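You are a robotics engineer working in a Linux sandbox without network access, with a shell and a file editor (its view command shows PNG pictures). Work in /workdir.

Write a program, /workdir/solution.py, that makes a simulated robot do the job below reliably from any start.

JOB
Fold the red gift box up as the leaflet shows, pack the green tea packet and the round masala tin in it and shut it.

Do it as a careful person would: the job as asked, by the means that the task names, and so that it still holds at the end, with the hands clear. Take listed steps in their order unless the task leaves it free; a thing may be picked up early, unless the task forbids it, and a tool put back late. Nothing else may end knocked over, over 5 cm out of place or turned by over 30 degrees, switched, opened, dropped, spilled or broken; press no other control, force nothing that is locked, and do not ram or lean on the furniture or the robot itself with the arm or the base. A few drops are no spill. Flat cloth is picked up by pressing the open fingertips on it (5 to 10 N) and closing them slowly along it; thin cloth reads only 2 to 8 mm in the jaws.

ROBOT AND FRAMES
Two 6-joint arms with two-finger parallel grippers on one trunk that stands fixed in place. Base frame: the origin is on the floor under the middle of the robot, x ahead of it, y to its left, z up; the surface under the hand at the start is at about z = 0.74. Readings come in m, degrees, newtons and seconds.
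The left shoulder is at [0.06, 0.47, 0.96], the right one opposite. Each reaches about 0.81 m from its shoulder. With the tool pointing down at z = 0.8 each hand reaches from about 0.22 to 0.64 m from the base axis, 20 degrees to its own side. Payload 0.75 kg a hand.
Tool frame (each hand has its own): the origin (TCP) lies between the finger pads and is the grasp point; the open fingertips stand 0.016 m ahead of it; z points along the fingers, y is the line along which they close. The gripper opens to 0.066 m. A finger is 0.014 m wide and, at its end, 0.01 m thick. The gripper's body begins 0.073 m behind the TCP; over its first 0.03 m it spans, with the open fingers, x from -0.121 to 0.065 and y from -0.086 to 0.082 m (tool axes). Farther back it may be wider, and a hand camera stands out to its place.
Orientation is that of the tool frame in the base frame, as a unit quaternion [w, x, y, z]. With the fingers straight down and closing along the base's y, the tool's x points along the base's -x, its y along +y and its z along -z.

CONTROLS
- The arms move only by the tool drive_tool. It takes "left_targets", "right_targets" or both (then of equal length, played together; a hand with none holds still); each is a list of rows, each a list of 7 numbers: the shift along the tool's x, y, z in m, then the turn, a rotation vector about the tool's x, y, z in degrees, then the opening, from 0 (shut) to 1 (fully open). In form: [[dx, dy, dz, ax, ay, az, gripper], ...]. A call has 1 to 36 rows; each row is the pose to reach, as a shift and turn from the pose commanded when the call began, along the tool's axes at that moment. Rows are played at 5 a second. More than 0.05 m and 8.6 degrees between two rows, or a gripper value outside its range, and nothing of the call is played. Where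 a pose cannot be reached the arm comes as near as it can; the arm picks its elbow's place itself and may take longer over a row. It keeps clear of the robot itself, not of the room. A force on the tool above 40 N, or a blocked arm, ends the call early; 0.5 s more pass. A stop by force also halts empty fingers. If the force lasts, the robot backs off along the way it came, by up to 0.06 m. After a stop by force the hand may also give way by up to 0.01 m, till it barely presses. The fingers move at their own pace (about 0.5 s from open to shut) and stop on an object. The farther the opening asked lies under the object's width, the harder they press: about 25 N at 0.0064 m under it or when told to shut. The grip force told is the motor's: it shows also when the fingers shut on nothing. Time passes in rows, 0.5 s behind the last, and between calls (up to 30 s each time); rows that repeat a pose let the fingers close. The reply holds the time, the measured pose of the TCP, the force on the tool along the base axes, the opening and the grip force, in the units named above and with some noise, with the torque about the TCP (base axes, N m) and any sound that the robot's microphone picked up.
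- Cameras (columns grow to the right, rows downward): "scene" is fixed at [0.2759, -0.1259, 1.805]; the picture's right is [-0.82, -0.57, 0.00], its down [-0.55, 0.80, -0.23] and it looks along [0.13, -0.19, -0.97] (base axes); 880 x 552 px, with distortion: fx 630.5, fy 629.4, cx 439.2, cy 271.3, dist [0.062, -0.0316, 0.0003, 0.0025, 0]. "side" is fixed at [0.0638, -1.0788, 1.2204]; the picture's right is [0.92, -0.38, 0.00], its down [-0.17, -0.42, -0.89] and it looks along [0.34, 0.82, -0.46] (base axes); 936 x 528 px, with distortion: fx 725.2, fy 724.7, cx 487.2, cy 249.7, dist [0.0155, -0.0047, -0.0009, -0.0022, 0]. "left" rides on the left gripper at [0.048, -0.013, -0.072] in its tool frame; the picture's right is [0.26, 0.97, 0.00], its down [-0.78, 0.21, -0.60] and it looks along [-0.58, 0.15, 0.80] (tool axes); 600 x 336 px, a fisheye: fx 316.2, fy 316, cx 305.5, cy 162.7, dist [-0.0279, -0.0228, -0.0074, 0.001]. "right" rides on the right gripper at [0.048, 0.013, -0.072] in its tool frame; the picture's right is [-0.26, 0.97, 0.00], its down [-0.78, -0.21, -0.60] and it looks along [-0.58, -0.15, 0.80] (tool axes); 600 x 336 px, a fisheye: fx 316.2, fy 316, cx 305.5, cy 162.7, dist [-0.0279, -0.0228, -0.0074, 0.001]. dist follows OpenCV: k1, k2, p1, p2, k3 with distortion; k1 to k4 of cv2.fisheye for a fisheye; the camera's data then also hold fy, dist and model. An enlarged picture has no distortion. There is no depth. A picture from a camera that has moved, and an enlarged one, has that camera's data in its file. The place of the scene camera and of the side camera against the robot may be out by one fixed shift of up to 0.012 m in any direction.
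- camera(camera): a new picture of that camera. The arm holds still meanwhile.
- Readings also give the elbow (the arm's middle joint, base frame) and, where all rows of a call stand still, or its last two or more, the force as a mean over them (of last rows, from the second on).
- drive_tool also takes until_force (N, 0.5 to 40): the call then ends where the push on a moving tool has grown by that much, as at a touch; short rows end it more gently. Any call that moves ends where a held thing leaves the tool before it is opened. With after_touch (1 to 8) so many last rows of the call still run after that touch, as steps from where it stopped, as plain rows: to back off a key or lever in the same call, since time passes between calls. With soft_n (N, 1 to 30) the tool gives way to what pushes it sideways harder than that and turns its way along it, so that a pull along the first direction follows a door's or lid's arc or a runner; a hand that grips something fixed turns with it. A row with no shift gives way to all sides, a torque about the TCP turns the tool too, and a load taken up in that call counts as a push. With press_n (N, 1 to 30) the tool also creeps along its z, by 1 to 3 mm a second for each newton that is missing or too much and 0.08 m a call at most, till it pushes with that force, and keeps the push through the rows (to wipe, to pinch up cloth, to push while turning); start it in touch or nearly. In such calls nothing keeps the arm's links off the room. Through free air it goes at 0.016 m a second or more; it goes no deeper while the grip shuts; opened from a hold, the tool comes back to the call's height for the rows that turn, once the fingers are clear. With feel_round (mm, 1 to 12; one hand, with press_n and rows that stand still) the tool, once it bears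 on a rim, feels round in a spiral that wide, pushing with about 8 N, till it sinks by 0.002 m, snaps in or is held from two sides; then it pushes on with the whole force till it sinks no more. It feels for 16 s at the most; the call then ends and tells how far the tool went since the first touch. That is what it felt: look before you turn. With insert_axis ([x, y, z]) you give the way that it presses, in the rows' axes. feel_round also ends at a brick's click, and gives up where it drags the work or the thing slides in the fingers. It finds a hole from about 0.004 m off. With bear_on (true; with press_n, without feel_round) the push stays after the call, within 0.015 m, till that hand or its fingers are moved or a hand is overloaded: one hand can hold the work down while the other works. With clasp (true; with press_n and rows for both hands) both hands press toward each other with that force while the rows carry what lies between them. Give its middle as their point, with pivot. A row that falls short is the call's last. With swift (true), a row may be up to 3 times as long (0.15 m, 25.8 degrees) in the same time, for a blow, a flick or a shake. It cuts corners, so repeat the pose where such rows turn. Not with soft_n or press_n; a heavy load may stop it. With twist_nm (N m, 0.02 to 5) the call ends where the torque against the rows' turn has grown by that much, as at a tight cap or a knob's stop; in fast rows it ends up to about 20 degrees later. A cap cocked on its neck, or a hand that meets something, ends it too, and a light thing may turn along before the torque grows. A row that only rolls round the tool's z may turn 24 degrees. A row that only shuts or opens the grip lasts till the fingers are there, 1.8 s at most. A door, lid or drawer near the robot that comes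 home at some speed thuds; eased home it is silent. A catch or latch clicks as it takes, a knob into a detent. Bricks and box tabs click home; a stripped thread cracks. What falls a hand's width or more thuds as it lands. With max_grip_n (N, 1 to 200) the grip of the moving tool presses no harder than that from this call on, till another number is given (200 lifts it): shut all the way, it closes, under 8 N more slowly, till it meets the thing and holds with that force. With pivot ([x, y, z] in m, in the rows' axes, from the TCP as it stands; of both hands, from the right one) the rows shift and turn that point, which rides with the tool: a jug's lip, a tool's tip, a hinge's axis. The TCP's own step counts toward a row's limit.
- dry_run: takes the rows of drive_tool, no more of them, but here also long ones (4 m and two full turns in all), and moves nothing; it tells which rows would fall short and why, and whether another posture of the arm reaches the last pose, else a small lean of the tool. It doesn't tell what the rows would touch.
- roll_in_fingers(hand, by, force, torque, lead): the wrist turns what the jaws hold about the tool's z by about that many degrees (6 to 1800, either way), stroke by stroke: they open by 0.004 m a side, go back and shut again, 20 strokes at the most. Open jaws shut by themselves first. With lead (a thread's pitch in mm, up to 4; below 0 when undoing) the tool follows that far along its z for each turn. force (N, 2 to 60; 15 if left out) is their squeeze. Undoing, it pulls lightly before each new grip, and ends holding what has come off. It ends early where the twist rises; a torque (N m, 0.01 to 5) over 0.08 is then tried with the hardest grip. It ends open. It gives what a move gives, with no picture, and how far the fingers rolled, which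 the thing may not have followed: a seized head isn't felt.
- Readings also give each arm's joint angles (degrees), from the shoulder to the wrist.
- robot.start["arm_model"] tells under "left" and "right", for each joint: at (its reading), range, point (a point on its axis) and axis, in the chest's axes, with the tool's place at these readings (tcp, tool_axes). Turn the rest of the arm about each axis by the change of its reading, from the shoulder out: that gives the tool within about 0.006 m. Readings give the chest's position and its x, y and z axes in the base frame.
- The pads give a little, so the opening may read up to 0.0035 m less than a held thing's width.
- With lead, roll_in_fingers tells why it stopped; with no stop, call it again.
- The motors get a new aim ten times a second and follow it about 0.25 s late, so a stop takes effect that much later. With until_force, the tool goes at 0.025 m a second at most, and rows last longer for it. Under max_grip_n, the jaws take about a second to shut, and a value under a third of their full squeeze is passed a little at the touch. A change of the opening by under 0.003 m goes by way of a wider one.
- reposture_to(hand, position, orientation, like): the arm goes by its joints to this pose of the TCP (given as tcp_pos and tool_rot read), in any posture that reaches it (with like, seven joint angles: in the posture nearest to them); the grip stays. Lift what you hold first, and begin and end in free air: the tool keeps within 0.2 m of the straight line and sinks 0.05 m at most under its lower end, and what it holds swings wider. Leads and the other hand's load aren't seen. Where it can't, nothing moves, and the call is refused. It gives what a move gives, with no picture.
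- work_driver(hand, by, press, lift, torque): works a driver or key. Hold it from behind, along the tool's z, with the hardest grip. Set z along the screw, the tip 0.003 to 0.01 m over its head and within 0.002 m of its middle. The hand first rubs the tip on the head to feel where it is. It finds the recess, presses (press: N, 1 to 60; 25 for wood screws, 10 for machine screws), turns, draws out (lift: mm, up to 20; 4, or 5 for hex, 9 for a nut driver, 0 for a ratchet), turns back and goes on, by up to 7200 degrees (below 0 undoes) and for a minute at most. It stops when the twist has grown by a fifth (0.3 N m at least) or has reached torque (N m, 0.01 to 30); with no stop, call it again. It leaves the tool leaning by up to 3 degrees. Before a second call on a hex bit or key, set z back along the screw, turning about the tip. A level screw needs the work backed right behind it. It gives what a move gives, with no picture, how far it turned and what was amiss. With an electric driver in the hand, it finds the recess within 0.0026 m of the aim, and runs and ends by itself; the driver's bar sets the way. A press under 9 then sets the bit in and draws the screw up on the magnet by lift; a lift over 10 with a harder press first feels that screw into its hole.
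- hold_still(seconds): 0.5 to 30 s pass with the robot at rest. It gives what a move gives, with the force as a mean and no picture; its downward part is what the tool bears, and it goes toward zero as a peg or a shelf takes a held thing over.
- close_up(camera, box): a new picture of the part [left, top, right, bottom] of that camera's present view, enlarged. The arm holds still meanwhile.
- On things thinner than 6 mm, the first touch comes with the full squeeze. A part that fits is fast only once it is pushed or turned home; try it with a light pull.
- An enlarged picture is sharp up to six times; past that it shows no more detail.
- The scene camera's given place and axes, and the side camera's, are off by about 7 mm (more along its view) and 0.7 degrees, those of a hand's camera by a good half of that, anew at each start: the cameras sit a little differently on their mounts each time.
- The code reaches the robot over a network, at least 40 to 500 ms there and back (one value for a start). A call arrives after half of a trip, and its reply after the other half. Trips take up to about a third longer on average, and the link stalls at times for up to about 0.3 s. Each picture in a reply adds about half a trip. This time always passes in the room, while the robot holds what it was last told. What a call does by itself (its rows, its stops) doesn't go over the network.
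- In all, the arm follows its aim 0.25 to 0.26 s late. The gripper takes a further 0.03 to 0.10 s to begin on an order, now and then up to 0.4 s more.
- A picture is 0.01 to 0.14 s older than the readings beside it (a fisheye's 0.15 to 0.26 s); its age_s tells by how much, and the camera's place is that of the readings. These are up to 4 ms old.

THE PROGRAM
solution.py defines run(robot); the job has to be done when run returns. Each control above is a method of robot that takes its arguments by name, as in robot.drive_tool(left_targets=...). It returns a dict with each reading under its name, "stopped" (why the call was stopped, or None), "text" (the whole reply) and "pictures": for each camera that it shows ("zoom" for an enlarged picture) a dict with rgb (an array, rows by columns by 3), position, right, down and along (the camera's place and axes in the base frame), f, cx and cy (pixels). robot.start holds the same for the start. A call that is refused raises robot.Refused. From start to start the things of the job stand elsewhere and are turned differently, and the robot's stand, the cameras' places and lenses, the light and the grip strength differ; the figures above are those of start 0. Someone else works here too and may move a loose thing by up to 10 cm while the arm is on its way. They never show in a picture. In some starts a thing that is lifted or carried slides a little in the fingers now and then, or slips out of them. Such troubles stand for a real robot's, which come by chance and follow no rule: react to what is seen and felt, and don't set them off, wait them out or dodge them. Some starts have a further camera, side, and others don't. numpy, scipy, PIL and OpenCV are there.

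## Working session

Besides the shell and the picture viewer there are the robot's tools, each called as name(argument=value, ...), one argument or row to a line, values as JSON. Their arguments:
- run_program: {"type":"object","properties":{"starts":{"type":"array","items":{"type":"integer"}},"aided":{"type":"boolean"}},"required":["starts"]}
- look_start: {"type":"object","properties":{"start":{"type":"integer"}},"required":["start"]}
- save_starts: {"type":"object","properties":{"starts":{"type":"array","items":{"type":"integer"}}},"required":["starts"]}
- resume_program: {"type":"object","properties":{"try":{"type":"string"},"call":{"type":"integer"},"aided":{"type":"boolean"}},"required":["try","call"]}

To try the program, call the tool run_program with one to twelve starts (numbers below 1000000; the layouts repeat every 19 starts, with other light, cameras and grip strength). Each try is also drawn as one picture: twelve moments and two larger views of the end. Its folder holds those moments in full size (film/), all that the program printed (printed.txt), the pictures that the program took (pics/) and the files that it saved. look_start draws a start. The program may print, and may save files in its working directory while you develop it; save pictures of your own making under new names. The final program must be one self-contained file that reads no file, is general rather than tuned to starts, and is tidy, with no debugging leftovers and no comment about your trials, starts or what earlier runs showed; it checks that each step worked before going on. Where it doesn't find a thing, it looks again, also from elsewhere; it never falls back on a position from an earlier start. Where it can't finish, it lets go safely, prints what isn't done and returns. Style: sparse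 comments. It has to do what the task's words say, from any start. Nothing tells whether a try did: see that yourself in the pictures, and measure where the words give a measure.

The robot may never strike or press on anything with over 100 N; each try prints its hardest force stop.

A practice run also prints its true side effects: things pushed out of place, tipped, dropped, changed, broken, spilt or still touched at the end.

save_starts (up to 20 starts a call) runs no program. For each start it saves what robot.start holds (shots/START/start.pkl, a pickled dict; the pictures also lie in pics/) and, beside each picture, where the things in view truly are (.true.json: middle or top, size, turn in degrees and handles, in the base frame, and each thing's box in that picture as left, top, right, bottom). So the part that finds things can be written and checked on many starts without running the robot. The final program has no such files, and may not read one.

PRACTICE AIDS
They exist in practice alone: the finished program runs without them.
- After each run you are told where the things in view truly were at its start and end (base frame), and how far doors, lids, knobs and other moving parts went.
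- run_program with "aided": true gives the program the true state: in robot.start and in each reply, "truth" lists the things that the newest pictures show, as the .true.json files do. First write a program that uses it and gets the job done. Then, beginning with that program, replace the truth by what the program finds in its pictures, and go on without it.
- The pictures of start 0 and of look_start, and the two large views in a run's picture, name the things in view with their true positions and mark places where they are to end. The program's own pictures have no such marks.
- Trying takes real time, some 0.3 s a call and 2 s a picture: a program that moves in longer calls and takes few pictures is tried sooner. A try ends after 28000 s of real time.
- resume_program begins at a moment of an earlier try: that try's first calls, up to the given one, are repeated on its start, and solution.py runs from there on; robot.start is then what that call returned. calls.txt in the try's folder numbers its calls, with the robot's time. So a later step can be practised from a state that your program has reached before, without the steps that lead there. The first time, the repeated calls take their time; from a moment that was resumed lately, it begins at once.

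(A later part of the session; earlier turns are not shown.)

```bash
cd /workdir && python3 sm.py 085
```

```text
start38 cal16 [1] t65:0.39 t92:0.41 t111:0.45 t111:0.17 [2] cal28 [3] L L [4] S L off-1,6,-2 L [5] t235:0.17 S L L L [6] t290:0.14 t290:0.28 S L L [7] L [8] L [9] S L L [10] L [11] L [12] L L "540 heard: click, click" L [13] L t556:0.08 S L L "615 right hand out of reach, a" <615 a hand fell short of its aim> "616 right hand out of reach, a" "617 left hand out of reach, ap" NOHOLD621 NOHOLD621 NOHOLD623 NOHOLD623 NOHOLD627 NOHOLD627 NOHOLD629 NOHOLD629 L t636:0.13 S L L <696 the right hand can't reach> L <723 the right hand can't reach> L <752 the right hand can't reach> L <780 the right hand can't reach> L <810 the right hand can't reach> L "848 heard: click, click" L [14] L [15] L t901:0.33 [16] L [17] S L L [18] L [19] S L L [20] L S L off7,2,1 STOP1072 <1073 a hand was stopped> NOHOLD1081 NOHOLD1081 L END 1088 t2480 f91 b84 l98 t81 fe+90 be+90 w+91 o+90 r+89 i+90 fe-90 be-90 w-94 o-90 r-89 i-90
start40 cal16 [1] [2] cal28 [3] L L [4] S L L L L L S L L L [5] S L L [6] S L L [7] L [8] L [9] S L L [10] L [11] L [12] L L "578 heard: click, click" L [13] L S L L L "666 heard: click, click" L [14] S L L t727:0.40 t727:0.36 [15] L t740:0.45 t740:0.19 [16] L t772:0.05 t772:0.42 [17] L [18] L [19] S L L [20] L END 876 t1696 f90 b86 l97 t82 fe+90 be+90 w+92 o+90 r+89 i+90 fe-90 be-90 w-93 o-90 r-88 i-92
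start41 cal16 [1] [2] cal28 [3] L [4] S L off-4,8,-0 L [5] S L L L [6] S L L [7] L [8] L [9] S L L [10] L [11] L [12] L L "462 heard: click, click" L [13] L S L L "539 right hand out of reach, a" <539 a hand fell short of its aim> "540 right hand out of reach, a" "541 left hand out of reach, ap" L S L S L L "626 heard: click, click" L [14] S L L [15] L t694:0.40 t694:0.24 [16] S L S L L t758:0.40 [17] S L L L [18] L [19] S L off1,6,0 L [20] L S L off8,2,1 STOP925 <926 a hand was stopped> NOHOLD933 NOHOLD933 L END 941 t1839 f91 b84 l98 t81 fe+90 be+90 w+93 o+90 r+87 i+92 fe-90 be-90 w-92 o-90 r-88 i-91
start43 cal16 [1] [2] cal28 [3] L L [4] S L L L L [5] S L L [6] S L L [7] L [8] L [9] S L L [10] L [11] L [12] L L STOP504 "511 heard: click, click" L [13] L S L L L "603 heard: click, click" L [14] S L L [15] L t672:0.43 t672:0.34 [16] L [17] S L L [18] L [19] S L L [20] L END 830 t1971 f90 b86 l96 t83 fe+90 be+90 w+92 o+90 r+88 i+92 fe-90 be-90 w-95 o-90 r-87 i-92
start46 cal16 [1] [2] cal28 [3] L L [4] S L off-5,7,-0 L [5] S L L L [6] S L L [7] L [8] L [9] S L off-2,-5,-1 L [10] L [11] L [12] L L "480 heard: click, click" L [13] L S L "522 left hand out of reach, ap" <522 a hand fell short of its aim> L "540 left hand out of reach, ap" <540 a hand fell short of its aim> L S L L "607 right hand out of reach, a" <607 a hand fell short of its aim> "608 right hand out of reach, a" "609 left hand out of reach, ap" L S L L "679 heard: click, click" L [14] S L L [15] L t755:0.41 t755:0.42 [16] L [17] S L L [18] L [19] S L L [20] L END 907 t1962 f90 b85 l97 t82 fe+90 be+90 w+93 o+90 r+88 i+91 fe-90 be-90 w-92 o-90 r-88 i-92
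start47 cal16 [1] t68:0.40 [2] cal28 [3] L L [4] t160:0.42 S L L [5] t191:0.42 S L L L [6] t248:0.42 S L L [7] L [8] L [9] t330:0.42 S L L [10] L [11] L [12] L L "471 heard: click, click" L [13] L t488:0.42 S L L "541 right hand out of reach, a" <541 a hand fell short of its aim> "545 left hand out of reach, ap" L t550:0.41 S L L <610 the right hand can't reach> L <640 the right hand can't reach> L <665 the right hand can't reach> L <693 the right hand can't reach> L <721 the right hand can't reach> L <748 the right hand can't reach> L <778 the right hand can't reach> HALT END 778 t1657 f90 b85 fe+88 be+86 o+39 r+42 i+14 fe-90 be-90 o-90 r-88 i-91
start48 cal16 [1] t66:0.20 t67:0.22 t67:0.42 t94:0.45 [2] cal28 [3] t140:0.45 S L t157:0.45 "175 right hand out of reach, a" <175 a hand fell short of its aim> "178 right hand out of reach, a" "179 right hand out of reach, a" L <184 no ear is in reach> L <188 no ear is in reach> L <192 no ear is in reach> L <196 no ear is in reach> L <200 no ear is in reach> L <204 no ear is in reach> L <208 no ear is in reach> HALT END 208 t502 
start50 cal16 [1] t65:0.10 t66:0.19 t66:0.08 t67:0.12 t67:0.13 t68:0.12 t70:0.08 t72:0.02 <72 the round masala tin is not in sight> L t79:0.11 t80:0.20 t80:0.08 t81:0.13 t81:0.09 t82:0.21 t84:0.09 t86:0.04 <86 the round masala tin is not in sight> L t93:0.10 t94:0.19 t94:0.07 t95:0.14 t95:0.11 t96:0.18 t98:0.10 t100:0.08 <100 the round masala tin is not in sight> L t107:0.11 t108:0.19 t108:0.10 t109:0.25 t109:0.10 t110:0.18 t112:0.09 t114:0.09 <114 the round masala tin is not in sight> L t121:0.11 t122:0.21 t122:0.09 t123:0.15 t123:0.17 t124:0.25 t126:0.09 t128:0.08 <128 the round masala tin is not in sight> L t135:0.11 t136:0.19 t136:0.09 t137:0.22 t137:0.13 t138:0.17 t140:0.09 t142:0.04 <142 the round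 masala tin is not in sight> L t149:0.11 t150:0.19 t150:0.08 t151:0.11 t151:0.12 t152:0.18 t154:0.10 t156:0.05 <156 the round masala tin is not in sight> L t163:0.11 t164:0.20 t164:0.08 t165:0.23 t165:0.11 t166:0.15 t168:0.09 t170:0.04 <170 the round masala tin is not in sight> HALT END 170 t301 
start51 cal16 [1] t65:0.09 t66:0.14 t66:0.19 t67:0.38 t67:0.12 t68:0.12 t70:0.00 t72:0.11 <72 the round masala tin is not in sight> L t80:0.08 t81:0.10 t81:0.19 t82:0.38 t82:0.13 t83:0.15 t85:0.00 t87:0.12 <87 the round masala tin is not in sight> L t96:0.20 t97:0.38 t97:0.09 t98:0.10 t98:0.12 t99:0.13 t101:0.00 t103:0.13 <103 the round masala tin is not in sight> L t112:0.20 t113:0.38 t113:0.09 t114:0.10 t114:0.15 t115:0.12 t117:0.00 t119:0.13 <119 the round masala tin is not in sight> L t128:0.19 t129:0.38 t129:0.09 t130:0.11 t130:0.12 t131:0.15 t133:0.00 t135:0.11 <135 the round masala tin is not in sight> L t144:0.20 t145:0.38 t145:0.08 t146:0.09 t146:0.15 t147:0.14 t149:0.00 t151:0.12 <151 the round masala tin is not in sight> L t160:0.19 t161:0.38 t161:0.08 t162:0.11 t162:0.12 t163:0.15 t165:0.00 t167:0.11 <167 the round masala tin is not in sight> L t176:0.19 t177:0.38 t177:0.08 t178:0.09 t178:0.15 t179:0.14 t181:0.00 t183:0.10 <183 the round masala tin is not in sight> HALT END 183 t296 
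start52 cal16 [1] t66:0.26 [2] cal28 [3] L L [4] t159:0.26 t162:0.26 S L off-5,7,-0 L [5] t195:0.26 t199:0.26 S L L L [6] t255:0.26 t259:0.26 S L L [7] L [8] L [9] t345:0.26 t348:0.27 S L L [10] L [11] L [12] L L "502 heard: click, click" L [13] L t518:0.25 t521:0.26 S L t539:0.26 t543:0.27 S L t561:0.26 t565:0.26 S L t583:0.26 t587:0.27 S L L L t645:0.27 t648:0.26 S L L "708 heard: click, click" L [14] t720:0.26 t723:0.26 S L L t765:0.38 [15] L t777:0.15 [16] L [17] S L L [18] L [19] S L L [20] L END 930 t1947 f90 b85 l97 t82 fe+90 be+90 w+94 o+90 r+88 i+91 fe-90 be-90 w-93 o-90 r-87 i-92
start54 cal16 [1] t65:0.41 [2] cal28 [3] L L [4] t160:0.42 S L off-5,7,-1 L [5] t194:0.42 S L L L [6] t254:0.43 S L L [7] L [8] L [9] t339:0.43 S L L [10] L [11] L [12] L L "493 heard: click, click" L [13] L t509:0.43 S L L L t561:0.44 S L L "623 heard: click, click" L [14] t633:0.43 S L L t680:0.38 [15] L t693:0.39 t693:0.11 [16] t716:0.43 L t726:0.39 [17] S L L [18] L [19] S L L [20] L END 853 t1925 f90 b85 l97 t82 fe+90 be+90 w+93 o+90 r+88 i+92 fe-90 be-90 w-92 o-90 r-88 i-91
start56 cal16 [1] [2] cal28 [3] L L [4] S L L [5] S L L L [6] S L L [7] L [8] L [9] S L L [10] L [11] L [12] L L "463 heard: click, click" L [13] L S L L "539 right hand out of reach, a" <539 a hand fell short of its aim> "543 left hand out of reach, ap" L "583 right hand out of reach, a" <583 a hand fell short of its aim> "584 right hand out of reach, a" "585 left hand out of reach, ap" L S L off6,2,-0 L STOP648 "656 heard: click, click" L [14] S L L [15] L t732:0.42 L t747:0.02 t747:0.24 [16] L [17] S L L [18] L [19] S L L [20] L END 905 t2253 f90 b86 l97 t82 fe+90 be+90 w+94 o+90 r+90 i+89 fe-90 be-90 w-91 o-90 r-88 i-91
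```

```bash
cd /workdir && for s in 38 41; do echo == $s; awk '/^STEP 19/{f=1} f' runs/085_start$s/log.txt | grep -v "thing" | cut -c1-200; done; echo; awk '/^STEP 19/{f=1} f' runs/085_start46/log.txt | grep -v "thing" | cut -c1-200; awk '$1>=868 && $1<=930' runs/085_start41/trace.txt | cut -c1-150
```

```text
== 38
STEP 19 fold_tuck call 1007 t2290
  slide 1007 right [ 28. -56.  38.] 0 [   0.451   -0.117 -443.996] [   0.405   -0.18  -450.   ]
   glance 1011 t2303 269/306 e 0.9 -1.5 0.1  
   look 1022 t2321 366/418 e 0.7 -1.0 -0.2  | f90 b85 fe+90 be+90 w+91 o+90 r+89 i+90 fe-90 be-90 w-94 o-90 r-89 i-90
  slid off by [ 2.6  1.9 -0. ]
   glance 1026 t2329 179/226 e 0.5 -1.8 -0.2  
   look 1038 t2354 394/463 e 0.1 -1.6 0.1  | f90 b85 t48 fe+90 be+90 w+91 o+90 r+89 i+90 fe-90 be-90 w-94 o-90 r-89 i-90
STEP 19 fold_tuck call 1038 t2354
STEP 20 shut_lid call 1038 t2354
   glance 1042 t2365 195/229 e 0.3 -1.7 0.0  
   look 1058 t2394 419/452 e 0.7 -1.5 0.0 l-7 t+11  | f90 b85 l97 t82 fe+90 be+90 w+91 o+90 r+89 i+90 fe-90 be-90 w-94 o-90 r-89 i-90
STEP 20 shut_lid call 1058 t2394
  slide 1058 right [ 28. -56.  38.] 0 [   0.411   -0.18  -448.774] [   0.54   -0.18 -472.5 ]
   glance 1062 t2413 292/308 e 0.9 -1.5 0.1 l-6 t+11  
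   look 1071 t2435 451/480 e 1.1 -1.2 0.4 t+13  | f91 b84 l98 t81 fe+90 be+90 w+91 o+90 r+89 i+90 fe-90 be-90 w-94 o-90 r-89 i-90
  slid off by [7.1 2.4 1. ]
  STOP 1072 stopped in row 19 (right hand): the force on the tool passed its limit at 42 N (the readings are from after th
  TROUBLE 1073 a hand was stopped ['shut_lid', 'on_lid', 'enter', 'reach', 'travel_to']
   look 1081 233/482 NOHOLD
   look 1081 233/482 NOHOLD
   look 1087 t2472 505/534 e 1.4 -2.3 -0.3 t+12  | f91 b84 l98 t81 fe+90 be+90 w+91 o+90 r+89 i+90 fe-90 be-90 w-94 o-90 r-89 i-90
STEP 20 shut_lid call 1087 t2472
END 1088 t2480 f91 b84 l98 t81 fe+90 be+90 w+91 o+90 r+89 i+90 fe-90 be-90 w-94 o-90 r-89 i-90
== 41
STEP 19 fold_tuck call 864 t1675
  slide 864 right [ 28. -56.  38.] 0 [   0.382   -0.059 -465.249] [   0.39   -0.16 -457.5 ]
   glance 868 t1685 259/278 e -0.5 0.5 0.0  
   look 878 t1700 521/604 e 0.5 0.0 -0.2  | f90 b85 fe+90 be+90 w+93 o+90 r+87 i+92 fe-90 be-90 w-92 o-90 r-88 i-91
  slid off by [1.2 5.8 0.1]
   glance 882 t1709 401/436 e 1.4 0.1 -0.2  
   look 892 t1730 629/664 e 0.6 1.1 0.3  | f90 b85 t49 fe+90 be+90 w+93 o+90 r+87 i+92 fe-90 be-90 w-92 o-90 r-88 i-91
STEP 19 fold_tuck call 892 t1730
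STEP 20 shut_lid call 892 t1730
   glance 896 t1737 460/492 e 0.8 0.7 0.3  
   look 911 t1763 498/513 e 0.3 0.2 -0.2 f+7 l-7 t+8  | f90 b85 l97 t82 fe+90 be+90 w+93 o+90 r+87 i+92 fe-90 be-90 w-92 o-90 r-88 i-91
STEP 20 shut_lid call 911 t1763
  slide 911 right [ 28. -52.  38.] 0 [   0.389   -0.158 -453.438] [   0.54   -0.16 -472.5 ]
   glance 915 t1779 305/380 e -0.8 1.3 -0.4 f+6 l-7 t+8  
   look 924 t1798 547/581 e 0.9 1.0 -0.0 f+6 t+9  | f91 b84 l98 t80 fe+90 be+90 w+93 o+90 r+87 i+92 fe-90 be-90 w-92 o-90 r-88 i-91
  slid off by [7.8 1.5 1.3]
  STOP 925 stopped in row 21 (right hand): the force on the tool passed its limit at 40 N (the readings are from after th
  TROUBLE 926 a hand was stopped ['shut_lid', 'on_lid', 'enter', 'reach', 'travel_to']
   look 933 186/450 NOHOLD
   look 933 186/450 NOHOLD
   look 939 t1831 435/461 e 1.0 1.6 -0.2 f+6 t+9  | f91 b84 l98 t81 fe+90 be+90 w+93 o+90 r+87 i+92 fe-90 be-90 w-92 o-90 r-88 i-91
STEP 20 shut_lid call 939 t1831
END 941 t1839 f91 b84 l98 t81 fe+90 be+90 w+93 o+90 r+87 i+92 fe-90 be-90 w-92 o-90 r-88 i-91

STEP 19 fold_tuck call 861 t1854
  slide 861 right [ 28. -56.  38.] 0 [   0.377   -0.039 -465.704] [   0.39   -0.16 -450.  ]
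   glance 865 t1867 337/388 e -0.9 -0.5 0.2  
   look 876 t1887 623/702 e -1.1 -0.4 0.4  | f90 b85 fe+90 be+90 w+93 o+90 r+88 i+91 fe-90 be-90 w-92 o-90 r-88 i-92
  slid off by [-0.3 -0.5 -0.4]
   glance 880 t1896 378/413 e -0.9 -1.4 0.3  
   look 889 t1918 667/706 e -1.3 0.2 -0.1  | f90 b85 t50 fe+90 be+90 w+93 o+90 r+88 i+91 fe-90 be-90 w-92 o-90 r-88 i-92
STEP 19 fold_tuck call 889 t1918
STEP 20 shut_lid call 889 t1918
   glance 893 t1926 450/475 e -0.9 -1.1 -0.1  
   look 905 t1951 472/500 e -1.0 -0.6 -0.1 t+13  | f90 b85 l97 t82 fe+90 be+90 w+93 o+90 r+88 i+91 fe-90 be-90 w-92 o-90 r-88 i-92
STEP 20 shut_lid call 905 t1951
END 907 t1962 f90 b85 l97 t82 fe+90 be+90 w+93 o+90 r+88 i+91 fe-90 be-90 w-92 o-90 r-88 i-92
869 1687 r 1 F -4 -6 0 w29.7/0 z89.8 f90 b85 fe+90 be+90 w+93 o+90 r+87 i+92 fe-90 r-88 i-91 [0.381, -0.053] -105.0 
870 1688 r 1 F 5 7 -2 w29.7/0 z91.1 f90 b85 fe+90 be+90 w+93 o+90 r+87 i+92 fe-90 r-88 i-91 [0.381, -0.053] -105.0 
871 1689 r 5 F 1 0 3 w29.7/0 z41.1 f90 b85 fe+90 be+90 w+93 o+90 r+87 i+92 fe-90 o-90 r-88 i-91 [0.381, -0.053] -105.0 
872 1692 r 5 F -2 -3 3 w1.7/17 z39.9 f90 b85 fe+90 be+90 w+93 o+90 r+87 i+92 fe-90 o-90 r-88 i-91 [0.382, -0.054] -105.0 
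873 1694 r 10 F 4 5 -3 w1.7/17 z42.0 f90 b85 fe+90 be+90 w+93 o+90 r+87 i+92 fe-90 o-90 r-88 i-91 [0.392, -0.149] -98.0 
874 1697 r 8 F 0 0 -4 w29.8/0 z91.1 f90 b85 fe+90 be+90 w+93 o+90 r+87 i+92 fe-90 r-88 i-91 [0.392, -0.149] -97.0 
875 1699 r 7 F 6 4 -1 w65.6/0 z173.4 f90 b85 fe+90 be+90 w+93 o+90 r+87 i+92 w-92 r-88 [0.392, -0.149] -97.0 
876 1700 . 0 F 4 3 0 w65.6/0 z173.4 f90 b85 fe+90 be+90 w+93 o+90 r+87 i+92 w-92 r-88 [0.392, -0.149] -97.0 
879 1708 r 9 F -10 -6 -4 w29.8/0 z244.2 b85 be+90 w+93 r+87 i+92 be-90 w-92 o-90 r-88 i-91 [0.392, -0.149] -97.0 
880 1709 . 0 F -9 -7 -3 w29.8/0 z244.3 b85 be+90 w+93 r+87 i+92 be-90 w-92 o-90 r-88 i-91 [0.392, -0.149] -97.0 
883 1710 r 1 F -10 -6 -4 w29.8/0 z243.8 b85 be+90 w+93 r+87 i+92 be-90 w-92 o-90 r-88 i-91 [0.392, -0.149] -97.0 
884 1711 r 1 F 3 1 -3 w29.8/0 z245.0 b85 be+90 w+93 r+87 i+92 be-90 w-92 o-90 r-88 i-91 [0.392, -0.149] -97.0 
885 1712 r 4 F 10 7 1 w29.8/0 z199.5 b85 be+90 w+93 r+87 i+92 be-90 w-92 o-90 r-88 i-91 [0.392, -0.149] -97.0 
886 1718 r 23 F 0 1 9 w1.2/33 z150.3 f90 b85 l2 t87 be+90 w+93 r+87 i+92 be-90 w-92 r-88 i-91 [0.391, -0.15] -97.0 tilt2
887 1722 . 0 F 1 -1 8 w1.2/33 z150.1 f90 b85 l2 t87 be+90 w+93 r+87 i+92 be-90 w-92 r-88 i-91 [0.391, -0.15] -97.0 tilt1
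888 1726 r 13 F 2 2 -3 w25.4/0 z215.5 f90 b85 t49 be+90 w+93 r+87 i+92 be-90 w-92 r-88 i-91 [0.39, -0.15] -97.0 
889 1729 r 9 F 0 1 -3 w65.6/0 z254.5 f90 b85 t49 fe+90 be+90 w+93 o+90 r+87 i+92 w-92 r-88 [0.39, -0.15] -97.0 
890 1730 . 0 F 1 1 -2 w65.6/0 z255.1 f90 b85 t49 fe+90 be+90 w+93 o+90 r+87 i+92 w-92 r-88 [0.39, -0.15] -97.0 
893 1736 r 5 F -9 -6 -4 w42.5/0 z233.6 b85 t49 be+90 w+93 r+87 i+92 be-90 w-92 o-90 r-88 i-91 [0.39, -0.15] -97.0 
894 1737 . 0 F -8 -6 -4 w42.5/0 z233.7 b85 t49 be+90 w+93 r+87 i+92 be-90 w-92 o-90 r-88 i-91 [0.39, -0.15] -97.0 
897 1739 r 1 F 5 3 1 w42.5/0 z232.2 b85 t49 be+90 w+93 r+87 i+92 be-90 w-92 o-90 r-88 i-91 [0.39, -0.15] -97.0 
898 1740 r 1 F -9 -6 -3 w42.5/0 z233.6 b85 t49 be+90 w+93 r+87 i+92 be-90 w-92 o-90 r-88 i-91 [0.39, -0.15] -97.0 
899 1741 r 1 F 10 8 3 w42.5/0 z232.7 b85 t49 be+90 w+93 r+87 i+92 be-90 w-92 o-90 r-88 i-91 [0.39, -0.15] -97.0 
900 1742 r 3 F 10 7 1 w42.5/0 z203.3 b85 t49 be+90 w+93 r+87 i+92 be-90 w-92 o-90 r-88 i-91 [0.39, -0.15] -97.0 
901 1745 r 9 F 0 0 5 w41.7/0 z168.7 b85 t97 be+90 w+93 r+87 i+92 be-90 w-92 o-90 r-88 i-91 [0.39, -0.15] -97.0 tilt1
902 1746 r 1 F -1 -1 3 w41.7/0 z167.1 b85 t100 be+90 w+93 r+87 i+92 be-90 w-92 o-90 r-88 i-91 [0.39, -0.15] -97.0 tilt1
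903 1746 r 1 F 8 5 2 w41.7/0 z166.8 b85 t101 be+90 w+93 r+87 i+92 be-90 w-92 o-90 r-88 i-91 [0.391, -0.15] -97.0 tilt1
904 1751 r 15 F 0 0 2 w27.4/3 z65.0 f90 l78 t117 fe+90 w+93 r+87 i+92 fe-90 w-92 o-90 r-88 i-91 [0.398, -0.155] -97.0 
905 1754 r 12 F 1 0 8 w62.4/1 z59.1 f90 l97 t82 fe+90 w+93 r+87 i+92 fe-90 w-92 o-90 r-88 i-91 [0.39, -0.153] -93.0 
906 1758 . 0 F 0 0 10 w62.4/0 z59.0 f90 l97 t82 fe+90 w+93 r+87 i+92 fe-90 w-92 o-90 r-88 i-91 [0.39, -0.153] -93.0 
907 1760 r 7 F 1 0 -4 w62.4/0 z120.3 f90 l97 t82 fe+90 w+93 r+87 i+92 fe-90 w-92 o-90 r-88 i-91 [0.39, -0.153] -93.0 
908 1762 r 5 F 5 4 0 w65.9/0 z192.7 f90 b85 l97 t82 fe+90 be+90 w+93 o+90 r+87 i+92 w-92 r-88 [0.39, -0.153] -93.0 
909 1763 . 0 F 4 3 0 w65.9/0 z192.7 f90 b85 l97 t82 fe+90 be+90 w+93 o+90 r+87 i+92 w-92 r-88 [0.39, -0.153] -93.0 
912 1778 r 5 F -4 -5 1 w29.8/0 z90.7 f90 b85 l97 t82 fe+90 be+90 w+93 o+90 r+87 i+92 fe-90 r-88 [0.39, -0.153] -93.0 
913 1779 . 0 F -3 -4 0 w29.8/0 z90.7 f90 b85 l97 t82 fe+90 be+90 w+93 o+90 r+87 i+92 fe-90 r-88 [0.39, -0.153] -93.0 
916 1781 r 1 F -4 -3 0 w29.8/0 z90.8 f90 b85 l97 t82 fe+90 be+90 w+93 o+90 r+87 i+92 fe-90 r-88 [0.39, -0.153] -93.0 
917 1782 r 5 F -6 -8 30 w28.8/0 z59.7 f90 b84 l99 t80 fe+90 be+90 w+93 o+90 r+87 i+92 fe-90 r-88 [0.392, -0.15] -93.0 
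918 1789 r 5 F -3 -5 30 w14.4/12 z59.3 f91 b89 l93 t86 fe+90 be+90 w+93 o+90 r+87 i+92 fe-90 w-92 [0.394, -0.15] -93.0 
919 1793 r 14 F -10 -2 15 w13.2/12 z60.0 f91 b89 l93 t86 fe+90 be+90 w+93 o+90 r+87 i+92 w-92 [0.536, -0.14] -111.0 
920 1795 r 8 F 0 0 -5 w30.2/0 z91.9 f91 b84 l98 t80 fe+90 be+90 w+93 o+90 r+87 i+92 r-88 [0.548, -0.152] -111.0 
921 1797 r 6 F 6 3 -1 w66.0/0 z205.4 f91 b84 l98 t80 fe+90 be+90 w+93 o+90 r+87 i+92 r-88 [0.548, -0.152] -111.0 
922 1798 . 0 F 6 3 0 w66.0/0 z205.5 f91 b84 l98 t80 fe+90 be+90 w+93 o+90 r+87 i+92 r-88 [0.548, -0.152] -111.0 
925 1808 r 21 F -4 -3 3 w53.0/0 z63.3 f91 b84 l98 t81 fe+90 be+90 w+93 o+90 r+87 i+92 fe-90 [0.59, -0.087] -128.0 
926 1809 l 1 F -1 -2 -3 w30.4/0 z253.8 f91 b84 l98 t81 fe+90 be+90 w+93 o+90 r+87 i+92 fe-90 [0.59, -0.087] -128.0 
927 1810 r 2 F -2 0 -2 w53.0/0 z68.1 f91 b84 l98 t81 fe+90 be+90 w+93 o+90 r+87 i+92 fe-90 [0.591, -0.086] -129.0 
928 1811 r 3 F 3 4 -6 w60.9/0 z76.5 f91 b84 l98 t81 fe+90 be+90 w+93 o+90 r+87 i+92 r-88 [0.592, -0.085] -129.0 
929 1813 r 5 F 3 6 -4 w60.9/0 z121.5 f91 b84 l98 t81 fe+90 be+90 w+93 o+90 r+87 i+92 r-88 [0.592, -0.085] -129.0 
930 1818 r 22 F 6 3 0 w66.0/0 z214.4 f91 b84 l98 t81 fe+90 be+90 w+93 o+90 r+87 i+92 r-88 [0.592, -0.085] -129.0 
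```

```bash
cd /workdir && for s in 47 46; do echo == $s; awk '/^STEP 13/{f=1} /^STEP 14/{f=0} f' runs/085_start$s/log.txt | grep -v "thing" | cut -c1-230 | head -42; done; grep -h "TEXT.*reach" runs/085_start{38,41,56}/log.txt | cut -c1-200
```

```text
== 47
STEP 13 roll_side 1 call 480 t1008
   look 487 t1022 520/558 e 0.3 0.1 0.9  | f86 b85 fe+88 be+86 i+21 fe-90 be-90 o-90 r-89 i-92
  slide 488 right [ 28. -59.  38.] 0 [   0.385   -0.143 -278.478] [   0.375   -0.2   -412.5  ]
   glance 494 t1046 382/420 e 0.8 -0.1 0.8  
   look 504 t1068 457/508 e -0.0 1.0 0.8  | f86 b85 fe+88 be+86 i+21 fe-90 be-90 o-90 r-89 i-91
  slid off by [ 0.2 -0.6 -0.1]
   glance 510 t1082 225/271 e 0.8 -0.0 0.8  
   glance 519 t1096 307/373 e -0.5 0.4 0.9  
   look 528 t1114 422/484 e -0.3 0.5 0.0 f-4  | f90 b85 fe+88 be+86 o+30 i+22 fe-90 be-90 o-90 r-88 i-91
STEP 13 roll_side 1 call 528 t1114
   glance 533 t1127 301/357 e 0.5 1.6 0.0 f-4  
  TEXT 541 right hand out of reach, approached as far as the arm can: row 9 (row 9: the arm would meet the other arm; short by 0.006 m and 0.0 degrees)
  TROUBLE 541 a hand fell short of its aim ['roll_side', 'break_rim', 'go', 'move', 'play']
  TEXT 545 left hand out of reach, approached as far as the arm can: row 5 (row 5: the arm would meet the other arm; short by 0.022 m and 1.0 degrees)
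   look 549 t1157 353/419 e 0.6 1.2 0.9  | f90 b85 fe+88 be+86 o+33 r+42 i+23 fe-90 be-90 o-90 r-88 i-91
STEP 13 roll_side 1 call 549 t1157
  slide 550 right [ 28. -56.  38.] 0 [   0.37    -0.211 -412.447] [   0.435   -0.1   -480.   ]
   glance 557 t1192 272/337 e 0.5 0.1 1.1  
   look 568 t1212 625/685 e -0.6 0.3 0.1  | f90 b85 fe+88 be+86 o+32 r+42 i+23 fe-90 be-90 o-90 r-88 i-91
  slid off by [ 4.7  0.8 -0.3]
   glance 574 t1227 288/316 e -0.1 0.1 -0.0  
   glance 586 t1246 258/297 e 0.2 0.4 0.2  
   look 603 t1281 501/554 e -0.6 0.3 0.4  | f91 b85 fe+89 be+86 o+40 r+42 i+14 fe-90 be-90 o-90 r-88 i-91
STEP 13 roll_side 1 call 603 t1281
   glance 608 t1295 371/408 e -0.6 -1.3 0.5 r+-5 i++5  
  TROUBLE 610 the right hand can't reach [ 0.343 -0.242  0.805] ['roll_side', 'roll_over', 'go', 'move', 'plan']
   look 617 t1311 641/703 e -0.5 0.0 0.4 o++4 r+-20 i++15  | f91 b85 fe+89 be+86 o+39 r+42 i+14 fe-90 be-90 o-90 r-88 i-91
STEP 13 roll_side 1 call 617 t1311
   glance 624 t1337 295/321 e -0.5 -0.3 0.3  
   glance 636 t1356 395/431 e 0.3 -0.2 1.1 r+-18 i++17  
  TROUBLE 640 the right hand can't reach [ 0.342 -0.241  0.805] ['roll_side', 'roll_over', 'go', 'move', 'plan']
   look 647 t1375 650/707 e -0.2 -0.4 0.9 r+-19 i++16  | f91 b85 fe+89 be+86 o+39 r+42 i+14 fe-90 be-90 o-90 r-88 i-91
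STEP 13 roll_side 1 call 647 t1375
   glance 654 t1397 289/319 e 0.0 -0.4 0.8  
   glance 663 t1414 384/421 e -0.3 -1.3 0.2 r+-18 i++17  
  TROUBLE 665 the right hand can't reach [ 0.341 -0.24   0.805] ['roll_side', 'roll_over', 'go', 'move', 'plan']
   look 672 t1430 641/704 e -0.4 -0.8 0.1 r+-19 i++16  | f91 b85 fe+89 be+86 o+39 r+42 i+14 fe-90 be-90 o-90 r-88 i-91
STEP 13 roll_side 1 call 672 t1430
   glance 679 t1452 297/319 e -0.4 -1.2 -0.0  
   glance 691 t1472 392/420 e -0.5 -0.7 0.4 r+-18 i++17  
  TROUBLE 693 the right hand can't reach [ 0.337 -0.239  0.805] ['roll_side', 'roll_over', 'go', 'move', 'plan']
   look 700 t1488 641/705 e -0.3 -0.2 1.1 r+-18 i++18  | f91 b85 fe+89 be+86 o+39 r+42 i+14 fe-90 be-90 o-90 r-88 i-91
== 46
STEP 13 roll_side 1 call 488 t1039
   look 495 t1055 500/545 e 1.2 0.9 -0.1  | f86 b85 fe+88 be+86 i+22 fe-90 be-90 o-90 r-88 i-91
  slide 496 right [ 28. -59.  38.] 0 [   0.387   -0.144 -278.937] [   0.36   -0.18 -405.  ]
   glance 500 t1072 365/401 e 1.5 0.3 -0.1  
   look 511 t1094 499/577 e -0.7 1.0 -0.3  | f86 b85 fe+88 be+86 i+22 fe-90 be-90 o-90 r-88 i-91
  slid off by [ 1.3  0.4 -0.1]
   glance 516 t1109 280/347 e 0.2 -0.1 -0.3  
  TEXT 522 left hand out of reach, approached as far as the arm can: row 7 (row 7: the arm would meet the robot's body; short by 0.011 m and 1.0 degrees)
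  TROUBLE 522 a hand fell short of its aim ['roll_side', 'raise_side', 'to_side', 'hold', 'go']
   look 528 t1133 531/598 e -1.2 0.9 -0.5  | f90 b85 fe+88 be+86 i+22 fe-90 be-90 o-90 r-88 i-91
STEP 13 roll_side 1 call 528 t1133
   glance 534 t1158 316/376 e -0.6 -0.7 -0.5  
  TEXT 540 left hand out of reach, approached as far as the arm can: row 6 (row 6: the arm would meet the robot's body; short by 0.007 m and 1.0 degrees)
  TROUBLE 540 a hand fell short of its aim ['roll_side', 'raise_side', 'to_side', 'hold', 'go']
   look 546 t1182 533/599 e -1.4 1.3 0.3  | f90 b85 fe+88 be+86 i+22 fe-90 be-90 o-90 r-88 i-91
STEP 13 roll_side 1 call 546 t1182
  slide 547 right [ 28. -56.  38.] 0 [   0.358   -0.183 -405.516] [   0.36   -0.18 -405.  ]
   glance 552 t1203 336/362 e -1.6 0.2 0.4  
   look 563 t1222 550/607 e -0.7 1.5 -0.3  | f90 b85 fe+88 be+86 i+22 fe-90 be-90 o-90 r-88 i-91
  slid off by [-1.4  2.8 -0.1]
   glance 568 t1237 335/396 e 0.0 -0.2 -0.3  
   glance 579 t1253 309/387 e -0.8 0.1 -0.2  
   look 592 t1276 444/513 e -1.1 -0.7 0.1  | f90 b85 fe+88 be+86 o+30 i+23 fe-90 be-90 o-90 r-88 i-91
STEP 13 roll_side 1 call 592 t1276
   glance 598 t1297 342/398 e -0.9 0.2 0.1  
  TEXT 607 right hand out of reach, approached as far as the arm can: row 8 (row 8: the arm would meet the other arm; short by 0.006 m and 0.0 degrees)
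  TROUBLE 607 a hand fell short of its aim ['roll_side', 'break_rim', 'go', 'move', 'play']
  TEXT 608 right hand out of reach, approached as far as the arm can: row 1 (row 1: the arm would meet the other arm; short by 0.008 m and 1.0 degrees)
  TEXT 609 left hand out of reach, approached as far as the arm can: row 1 (row 1: the arm would meet the other arm; short by 0.024 m and 3.0 degrees)
   look 613 t1324 274/422 e -2.7 3.4 0.7 r+-6 i++7  | f90 b85 fe+88 be+86 o+68 r+48 i+15 fe-90 be-90 o-90 r-88 i-91
STEP 13 roll_side 1 call 613 t1324
  slide 614 right [ 28. -57.  38.] 0 [   0.358   -0.176 -404.059] [   0.435   -0.1   -480.   ]
   glance 619 t1356 319/337 e -1.9 1.0 -0.3 r+-6 i++6  
   look 630 t1376 648/744 e -0.8 0.7 0.5 r+-7 i++6  | f89 b85 fe+88 be+86 o+34 r+48 i+15 fe-90 be-90 o-90 r-88 i-92
  slid off by [ 2.8  0.8 -0.3]
   glance 636 t1391 295/376 e -0.1 -0.9 0.6  
   glance 648 t1411 226/266 e 0.4 0.2 0.4 r+-6 i++7  
   look 663 t1444 554/620 e -0.8 0.3 0.3  | f90 b85 fe+89 be+86 o+39 r+47 i+14 fe-90 be-90 o-90 r-88 i-92
STEP 13 roll_side 1 call 663 t1444
   glance 668 t1458 431/459 e -0.3 -1.6 0.3 r+-7 i++7  
  TEXT 679 heard: click, click
   look 687 t1493 388/420 e 0.2 0.1 0.2  | f90 b85 fe+90 be+90 o+90 r+89 i+91 fe-90 be-90 o-90 r-88 i-92
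  TEXT 615 right hand out of reach, approached as far as the arm can: row 9 (row 9: the arm would meet the other arm; short by 0.007 m and 0.0 degrees)
  TEXT 616 right hand out of reach, approached as far as the arm can: row 1 (row 1: the arm would meet the other arm; short by 0.009 m and 1.0 degrees)
  TEXT 617 left hand out of reach, approached as far as the arm can: row 1 (row 1: the arm would meet the other arm; short by 0.028 m and 4.0 degrees)
  TEXT 539 right hand out of reach, approached as far as the arm can: row 8 (row 8: the arm would meet the other arm; short by 0.004 m and 0.0 degrees)
  TEXT 540 right hand out of reach, approached as far as the arm can: row 1 (row 1: the arm would meet the other arm; short by 0.009 m and 1.0 degrees)
  TEXT 541 left hand out of reach, approached as far as the arm can: row 1 (row 1: the arm would meet the other arm; short by 0.03 m and 4.0 degrees)
  TEXT 539 right hand out of reach, approached as far as the arm can: row 10 (row 10: the arm would meet the other arm; short by 0.006 m and 0.0 degrees)
  TEXT 543 left hand out of reach, approached as far as the arm can: row 5 (row 5: the arm would meet the other arm; short by 0.009 m and 0.0 degrees)
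  TEXT 583 right hand out of reach, approached as far as the arm can: row 10 (row 10: the arm would meet the other arm; short by 0.006 m and 0.0 degrees)
  TEXT 584 right hand out of reach, approached as far as the arm can: row 1 (row 1: the arm would meet the other arm; short by 0.008 m and 1.0 degrees)
  TEXT 585 left hand out of reach, approached as far as the arm can: row 1 (row 1: the arm would meet the other arm; short by 0.004 m and 0.0 degrees)
```

```bash
cd /workdir && for s in 38 40 41 43 46 47 52 54 56; do echo == $s; awk '/^STEP 13/{f=1} /^STEP 14/{f=0} f' runs/085_start$s/log.txt | grep -E "slide|TROUBLE|heard|STEP|STOP" | sed -E 's/STEP 13 roll_side 1 call ([0-9]+).*/[\1]/; s/.*slide [0-9]+ right \[[^]]*\] . \[[^]]*\] /S/; s/TROUBLE ([0-9]+) (.{12}).*roll_side., .([a-z_]+).*/T\1:\2:\3/; s/.*heard: //' | tr -s ' ' | tr '\n' ' ' | cut -c1-420; echo; done; sed -n 20,277p src/a_motion.py
```

```text
== 38
[548] S[ 0.375 -0.2 -412.5 ] [602]  T615:a hand fell :break_rim [635] S[ 0.435 -0.1 -480. ] [687]  T696:the right ha:roll_over [703]  T723:the right ha:roll_over [730]  T752:the right ha:roll_over [759]  T780:the right ha:roll_over [787]  T810:the right ha:roll_over [818] click, click [854] 

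== 40
[586] S[ 0.39 -0.2 -412.5 ] [635] [654] click, click [674] 

== 41
[471] S[ 0.36 -0.18 -405. ] [523]  T539:a hand fell :break_rim [545] S[ 0.435 -0.1 -480. ] S[ 0.435 -0.1 -480. ] [612] click, click [634] 

== 43
[519] S[ 0.48 -0.02 -457.5 ] [571] [589] click, click [609] 

== 46
[488] S[ 0.36 -0.18 -405. ]  T522:a hand fell :raise_side [528]  T540:a hand fell :raise_side [546] S[ 0.36 -0.18 -405. ] [592]  T607:a hand fell :break_rim [613] S[ 0.435 -0.1 -480. ] [663] click, click [687] 

== 47
[480] S[ 0.375 -0.2 -412.5 ] [528]  T541:a hand fell :break_rim [549] S[ 0.435 -0.1 -480. ] [603]  T610:the right ha:roll_over [617]  T640:the right ha:roll_over [647]  T665:the right ha:roll_over [672]  T693:the right ha:roll_over [700]  T721:the right ha:roll_over [728]  T748:the right ha:roll_over [755]  T778:the right ha:roll_over 

== 52
[510] S[ 0.42 -0.02 -112.5 ] S[ 0.42 -0.02 -112.5 ] S[ 0.42 -0.02 -112.5 ] S[ 0.42 -0.02 -112.5 ] [637] S[ 0.435 -0.1 -120. ] [696] click, click [717] 

== 54
[501] S[ 0.42 -0.02 -112.5 ] [553] S[ 0.435 -0.1 -120. ] [607] click, click [630] 

== 56
[472] S[ 0.39 -0.2 -412.5 ] [526]  T539:a hand fell :break_rim [553]  T583:a hand fell :break_rim [589] S[ 0.435 -0.1 -480. ] [640]  STOP 648 stopped in row 6 (right hand): the held thing left the tool; the commanded pose is now the measured one click, click [664] 

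CROOK = np.arctan2(0.0596, 0.3)
STIFF = np.array([50.0, 280.0, 240.0, 30.0, 40.0, 12.0])
PLAY = np.radians([0.3, 0.23, 0.3, 0.19, 0.15, 0.28])
LOADED_PLAY = np.radians([0, 0.055, 0.03, 0, 0, 0])
SAG = np.radians([0, 0.13, 0.13, 0.67, 0.33, 0])


class Trouble(Exception):
    pass


def unit(v):
    v = np.asarray(v, float)
    return v / np.linalg.norm(v)


def spin(axis, angle):
    x, y, z = axis
    K = np.array([[0, -z, y], [z, 0, -x], [-y, x, 0]])
    return np.eye(3) + np.sin(angle) * K + (1 - np.cos(angle)) * K @ K


def rot(axis, degrees):
    return spin(unit(axis), np.radians(degrees))


def exp(v):
    n = np.linalg.norm(v)
    return spin(np.asarray(v) / n, n) if n > 1e-12 else np.eye(3)


def log(R):
    v = np.array([R[2, 1] - R[1, 2], R[0, 2] - R[2, 0], R[1, 0] - R[0, 1]]) / 2
    s, c = np.linalg.norm(v), (np.trace(R) - 1) / 2
    if c < -0.9:
        return Rot.from_matrix(R).as_rotvec()
    return v * (np.arctan2(s, c) / s) if s > 1e-12 else v


def frame(z, y):
    z = unit(z)
    y = unit(np.asarray(y, float) - z * (np.asarray(y, float) @ z))
    return np.c_[np.cross(y, z), y, z]


def about(axis, angle):
    c, s = np.cos(angle), np.sin(angle)
    i, j = (axis + 1) % 3, (axis + 2) % 3
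    R = np.zeros(np.shape(angle) + (3, 3))
    R[..., axis, axis], R[..., i, i], R[..., j, j], R[..., j, i], R[..., i, j] = 1, c, c, s, -s
    return R


def wrap(angle):
    return (angle + np.pi) % (2 * np.pi) - np.pi


class Arm:
    """Kinematics of one arm. Poses are those of the point between the fingertips."""

    def __init__(self, start, hand):
        m = start["arm_model"][hand]
        self.hand = hand
        P = np.array(m["point"])[JOINTS] @ np.array(start["chest axes"]) + start["chest position"]
        self.shoulder = P[1]
        self.upper, self.fore = np.linalg.norm(P[2] - P[1]), np.linalg.norm(P[4] - P[2])
        self.reach = np.linalg.norm(np.array(m["tcp"]) - m["point"][5]) + TIP
        self.sign = np.where([1, 0, 0, 1, 0, 1], np.sign(m["axis"][0][2]), 1)
        self.limits = np.radians(m["range"])[JOINTS] + np.radians([1.0, -1.0])
        self.offset = np.zeros(6)
        self.bias = np.zeros(6)
        self.read(start)
        self.sync()
        self.grip = self.width

    def links(self, q):
        """The tool's place and turn, and each joint's place and axis, for any number of postures."""
        R, p, P, A = np.eye(3), self.shoulder + 0 * q[..., :3], [], []
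        bones = (0 * Z, self.upper * (np.sin(CROOK) * X + np.cos(CROOK) * Z), self.fore * Z, 0 * Z, 0 * Z, self.reach * Z)
        for i, (axis, bone) in enumerate(zip((2, 1, 1, 2, 1, 2), bones)):
            R = R @ about(axis, q[..., i])
            P.append(p)
            A.append(R[..., axis])
            p = p + R @ bone
        return p, R, np.stack(P, -2), np.stack(A, -2)

    def fk(self, q):
        return self.links(q)[:2]

    def ik(self, p, R, flip=False):
        """Joint angles for any number of poses, and how far each lies inside the arm's range (radians)."""
        w = p - self.reach * R[..., 2] - self.shoulder
        r, a, b = np.hypot(w[..., 0], w[..., 1]), self.upper, self.fore
        c = (r * r + w[..., 2] ** 2 - a * a - b * b) / (2 * a * b)
        bend = np.arccos(np.clip(c, -1, 1))
        yaw = np.arctan2(w[..., 1], w[..., 0])
        lift = np.arctan2(r, w[..., 2]) - np.arctan2(b * np.sin(bend), a + b * np.cos(bend))
        M = about(1, -lift - bend) @ about(2, -yaw) @ R
        s = np.where(flip, -1, 1)
        q = np.stack([yaw, lift - CROOK, bend + CROOK, np.arctan2(s * M[..., 1, 2], s * M[..., 0, 2]),
                      s * np.arccos(np.clip(M[..., 2, 2], -1, 1)), np.arctan2(s * M[..., 2, 1], -s * M[..., 2, 0])], -1)
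        room = np.minimum(q - self.offset - self.limits[:, 0], self.limits[:, 1] - q + self.offset).min(-1)
        return q, np.minimum(room, (0.97 - c) * 2)

    def nearest(self, p, R, q):
        both, room = self.ik(np.array([p, p]), np.array([R, R]), np.array([False, True]))
        k = np.abs(both - q).sum(1).argmin()
        return both[k], room[k]

    def read(self, reply):
        h = self.hand
        w, x, y, z = reply[h + "_tool_rot"]
        R = Rot.from_quat([x, y, z, w]).as_matrix()
        self.told = (np.array(reply[h + "_tcp_pos"]) + TIP * R[:, 2], R)
        q = np.radians(reply[h + "_joint angles"])[JOINTS] * self.sign
        fine = self.nearest(*self.told, q)[0]
        self.q = fine if np.abs(fine - q).max() < 0.02 else q
        self.width = reply[h + "_grip_width"]
        self.force, self.torque = np.array(reply[h + "_ft_force"]), np.array(reply[h + "_wrist_torque"])

    def sync(self, cmd=None):
        self.cmd = cmd or self.told
        self.aim = self.q + self.offset
        self.way = np.zeros(6)
        self.push = np.zeros(3)

    def pose(self):
        return self.fk(self.q + self.offset)

    def goal(self):
        return self.fk(self.aim)

    def plan(self, points, step, turn):
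        """Joint rows along straight lines through (place, orientation, opening, push) points."""
        (p0, R0), g0, f0, q, rows = self.goal(), self.grip, self.push, self.aim, []
        for point in points:
            p, R, g, f = (*point, None, None, None)[:4]
            f = f0 if f is None else np.asarray(f, float)
            p = p0 if p is None else np.asarray(p, float)
            R = R0 if R is None else R
            g = g0 if g is None else g
            r = log(R0.T @ R)
            n = int(np.ceil(max(np.linalg.norm(p - p0) / step, np.degrees(np.linalg.norm(r)) / turn, 1) - 1e-3))
            for t in np.arange(1, n + 1) / n:
                last, (q, room) = q, self.nearest(p0 + (p - p0) * t, R0 @ exp(r * t), q)
                if room < -0.01 or np.abs(q - last).max() > 1.5:
                    raise Trouble("the %s hand can't reach %s" % (self.hand, np.round(p0 + (p - p0) * t, 3)))
                rows.append((q, g0 + (g - g0) * t, f0 + (f - f0) * t))
            p0, R0, g0, f0 = p, R, g, f
        return rows

    def lead(self, q):
        """The command that brings the joints to q against their friction."""
        self.way = np.clip(self.way + (q - self.aim) / np.radians(0.04), -1, 1)
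        self.aim = q
        p, R, P, axes = self.links(q)
        give = np.cross(axes, p - P) @ self.push / STIFF
        masses = (((P[1] + P[2]) / 2, 2), (P[2] + 0.55 * (P[4] - P[2]), 4), (P[4] + R @ [-0.012, 0, 0.075], 6))
        load = sum(-9.81 * np.cross(axes, c - P)[:, 2] * (np.arange(6) < n) for c, n in masses)
        return self.fk(q - self.offset + self.bias + (PLAY + LOADED_PLAY * np.abs(load)) * self.way - SAG * load + give)


class Body:
    def __init__(self, robot):
        self.robot = robot
        self.arm = {h: Arm(robot.start, h) for h in HANDS}
        self.reply, self.clicks = robot.start, 0

    def move(self, step=0.035, turn=6.5, limit=None, **points):
        return self.play({h: self.arm[h].plan(p, step, turn) for h, p in points.items()}, limit)

    def commands(self, rows):
        """The poses to command for joint rows of one hand or both, in steps that the robot takes."""
        last = {h: (*self.arm[h].cmd, self.arm[h].grip) for h in rows}
        for i in range(max(map(len, rows.values()))):
            new, n = {}, 1
            for h in rows:
                arm = self.arm[h]
                q, grip, arm.push = rows[h][min(i, len(rows[h]) - 1)]
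                # The jaws make a change of under 3 mm by way of a wider opening.
                if abs(grip - arm.grip) > 0.0031:
                    arm.grip = grip if grip > 0.0031 else 0.0
                p, R = arm.lead(q)
                turn = log(last[h][1].T @ R)
                new[h] = p, turn
                n = max(n, np.linalg.norm(p - last[h][0]) / 0.045, np.degrees(np.linalg.norm(turn)) / 8.2)
            n = int(np.ceil(n))
            for t in np.arange(1, n + 1) / n:
                row = {h: (last[h][0] + (p - last[h][0]) * t, last[h][1] @ exp(turn * t), self.arm[h].grip) for h, (p, turn) in new.items()}
                yield row
            last = row

    def send(self, todo, limit):
        """Plays as many commands as fit in one call, and tells how many."""
        args, base = {h + "_targets": [] for h in todo[0]}, {h: self.arm[h].cmd for h in todo[0]}
        for n, row in enumerate(todo[:36], 1):
            for h, (p, R, grip) in row.items():
                p0, R0 = base[h]
                self.arm[h].cmd = p, R
                shift = R0.T @ (p - TIP * R[:, 2] - p0 + TIP * R0[:, 2])
                args[h + "_targets"].append([*map(float, shift), *map(float, np.degrees(log(R0.T @ R))), float(np.clip(grip / OPEN, 0, 1))])
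            if max(np.linalg.norm(targets[-1][3:6]) for targets in args.values()) > 100:
                break
        self.take(self.robot.drive_tool(**args, **({"max_grip_n": limit} if limit else {})))
        return n

    def play(self, rows, limit=None):
        todo = list(self.commands(rows))
        while todo:
            others = {h: (*arm.cmd, arm.grip) for h, arm in self.arm.items() if h not in rows}
            n, stop = self.send(todo, limit), self.reply["stopped"]
            short = [h for h in rows if h + " hand out of reach" in self.reply["text"]]
            if stop:
                for arm in self.arm.values():
                    arm.cmd = arm.told
                if others:
                    self.send([others], None)
            if stop and "left the tool" in stop:
                n = int(re.search(r"row (\d+)", stop).group(1))
                todo = todo[min(n, len(todo) - 1):]
                continue
            if stop or short:
                for h in rows:
                    self.arm[h].sync()
                raise Trouble("a hand was stopped" if stop else "a hand fell short of its aim")
            todo = todo[n:]

    def repose(self, hand, q):
        arm = self.arm[hand]
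        p, R = arm.fk(q - arm.offset)
        x, y, z, w = Rot.from_matrix(R).as_quat()
        like = np.insert(np.degrees((q - arm.offset) * arm.sign), 2, 0)
        self.take(self.robot.reposture_to(hand=hand, position=(p - TIP * R[:, 2]).tolist(), orientation=[w, x, y, z], like=like.tolist()))
        arm.sync((p, R))
        arm.aim = q

    def take(self, reply):
        self.reply = reply
        self.clicks += "".join(re.findall(r"heard:.*", reply["text"])).count("click")
        for arm in self.arm.values():
            arm.read(reply)

    def settle(self, *hands, tol=0.0008, tries=3):
        """Work the last millimetres off; only for hands that are in free air."""
        for _ in range(tries):
            rows = {}
            for h in hands:
                arm = self.arm[h]
                (p, R), (a, A) = arm.pose(), arm.goal()
                if np.linalg.norm(p - a) < tol and np.linalg.norm(log(R @ A.T)) < tol / 0.15:
                    continue
                e = arm.aim - arm.q - arm.offset
                big = np.abs(e) > np.radians(0.03)
                onward = big & (e * arm.way > 0) & (np.abs(arm.way) > 0.9)
                arm.bias = np.clip(arm.bias + np.where(onward, e, 0), -0.03, 0.03)
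                arm.way = np.where(big, np.sign(e), arm.way)
                rows[h] = [(arm.aim, arm.grip, arm.push)]
            if not rows:
```

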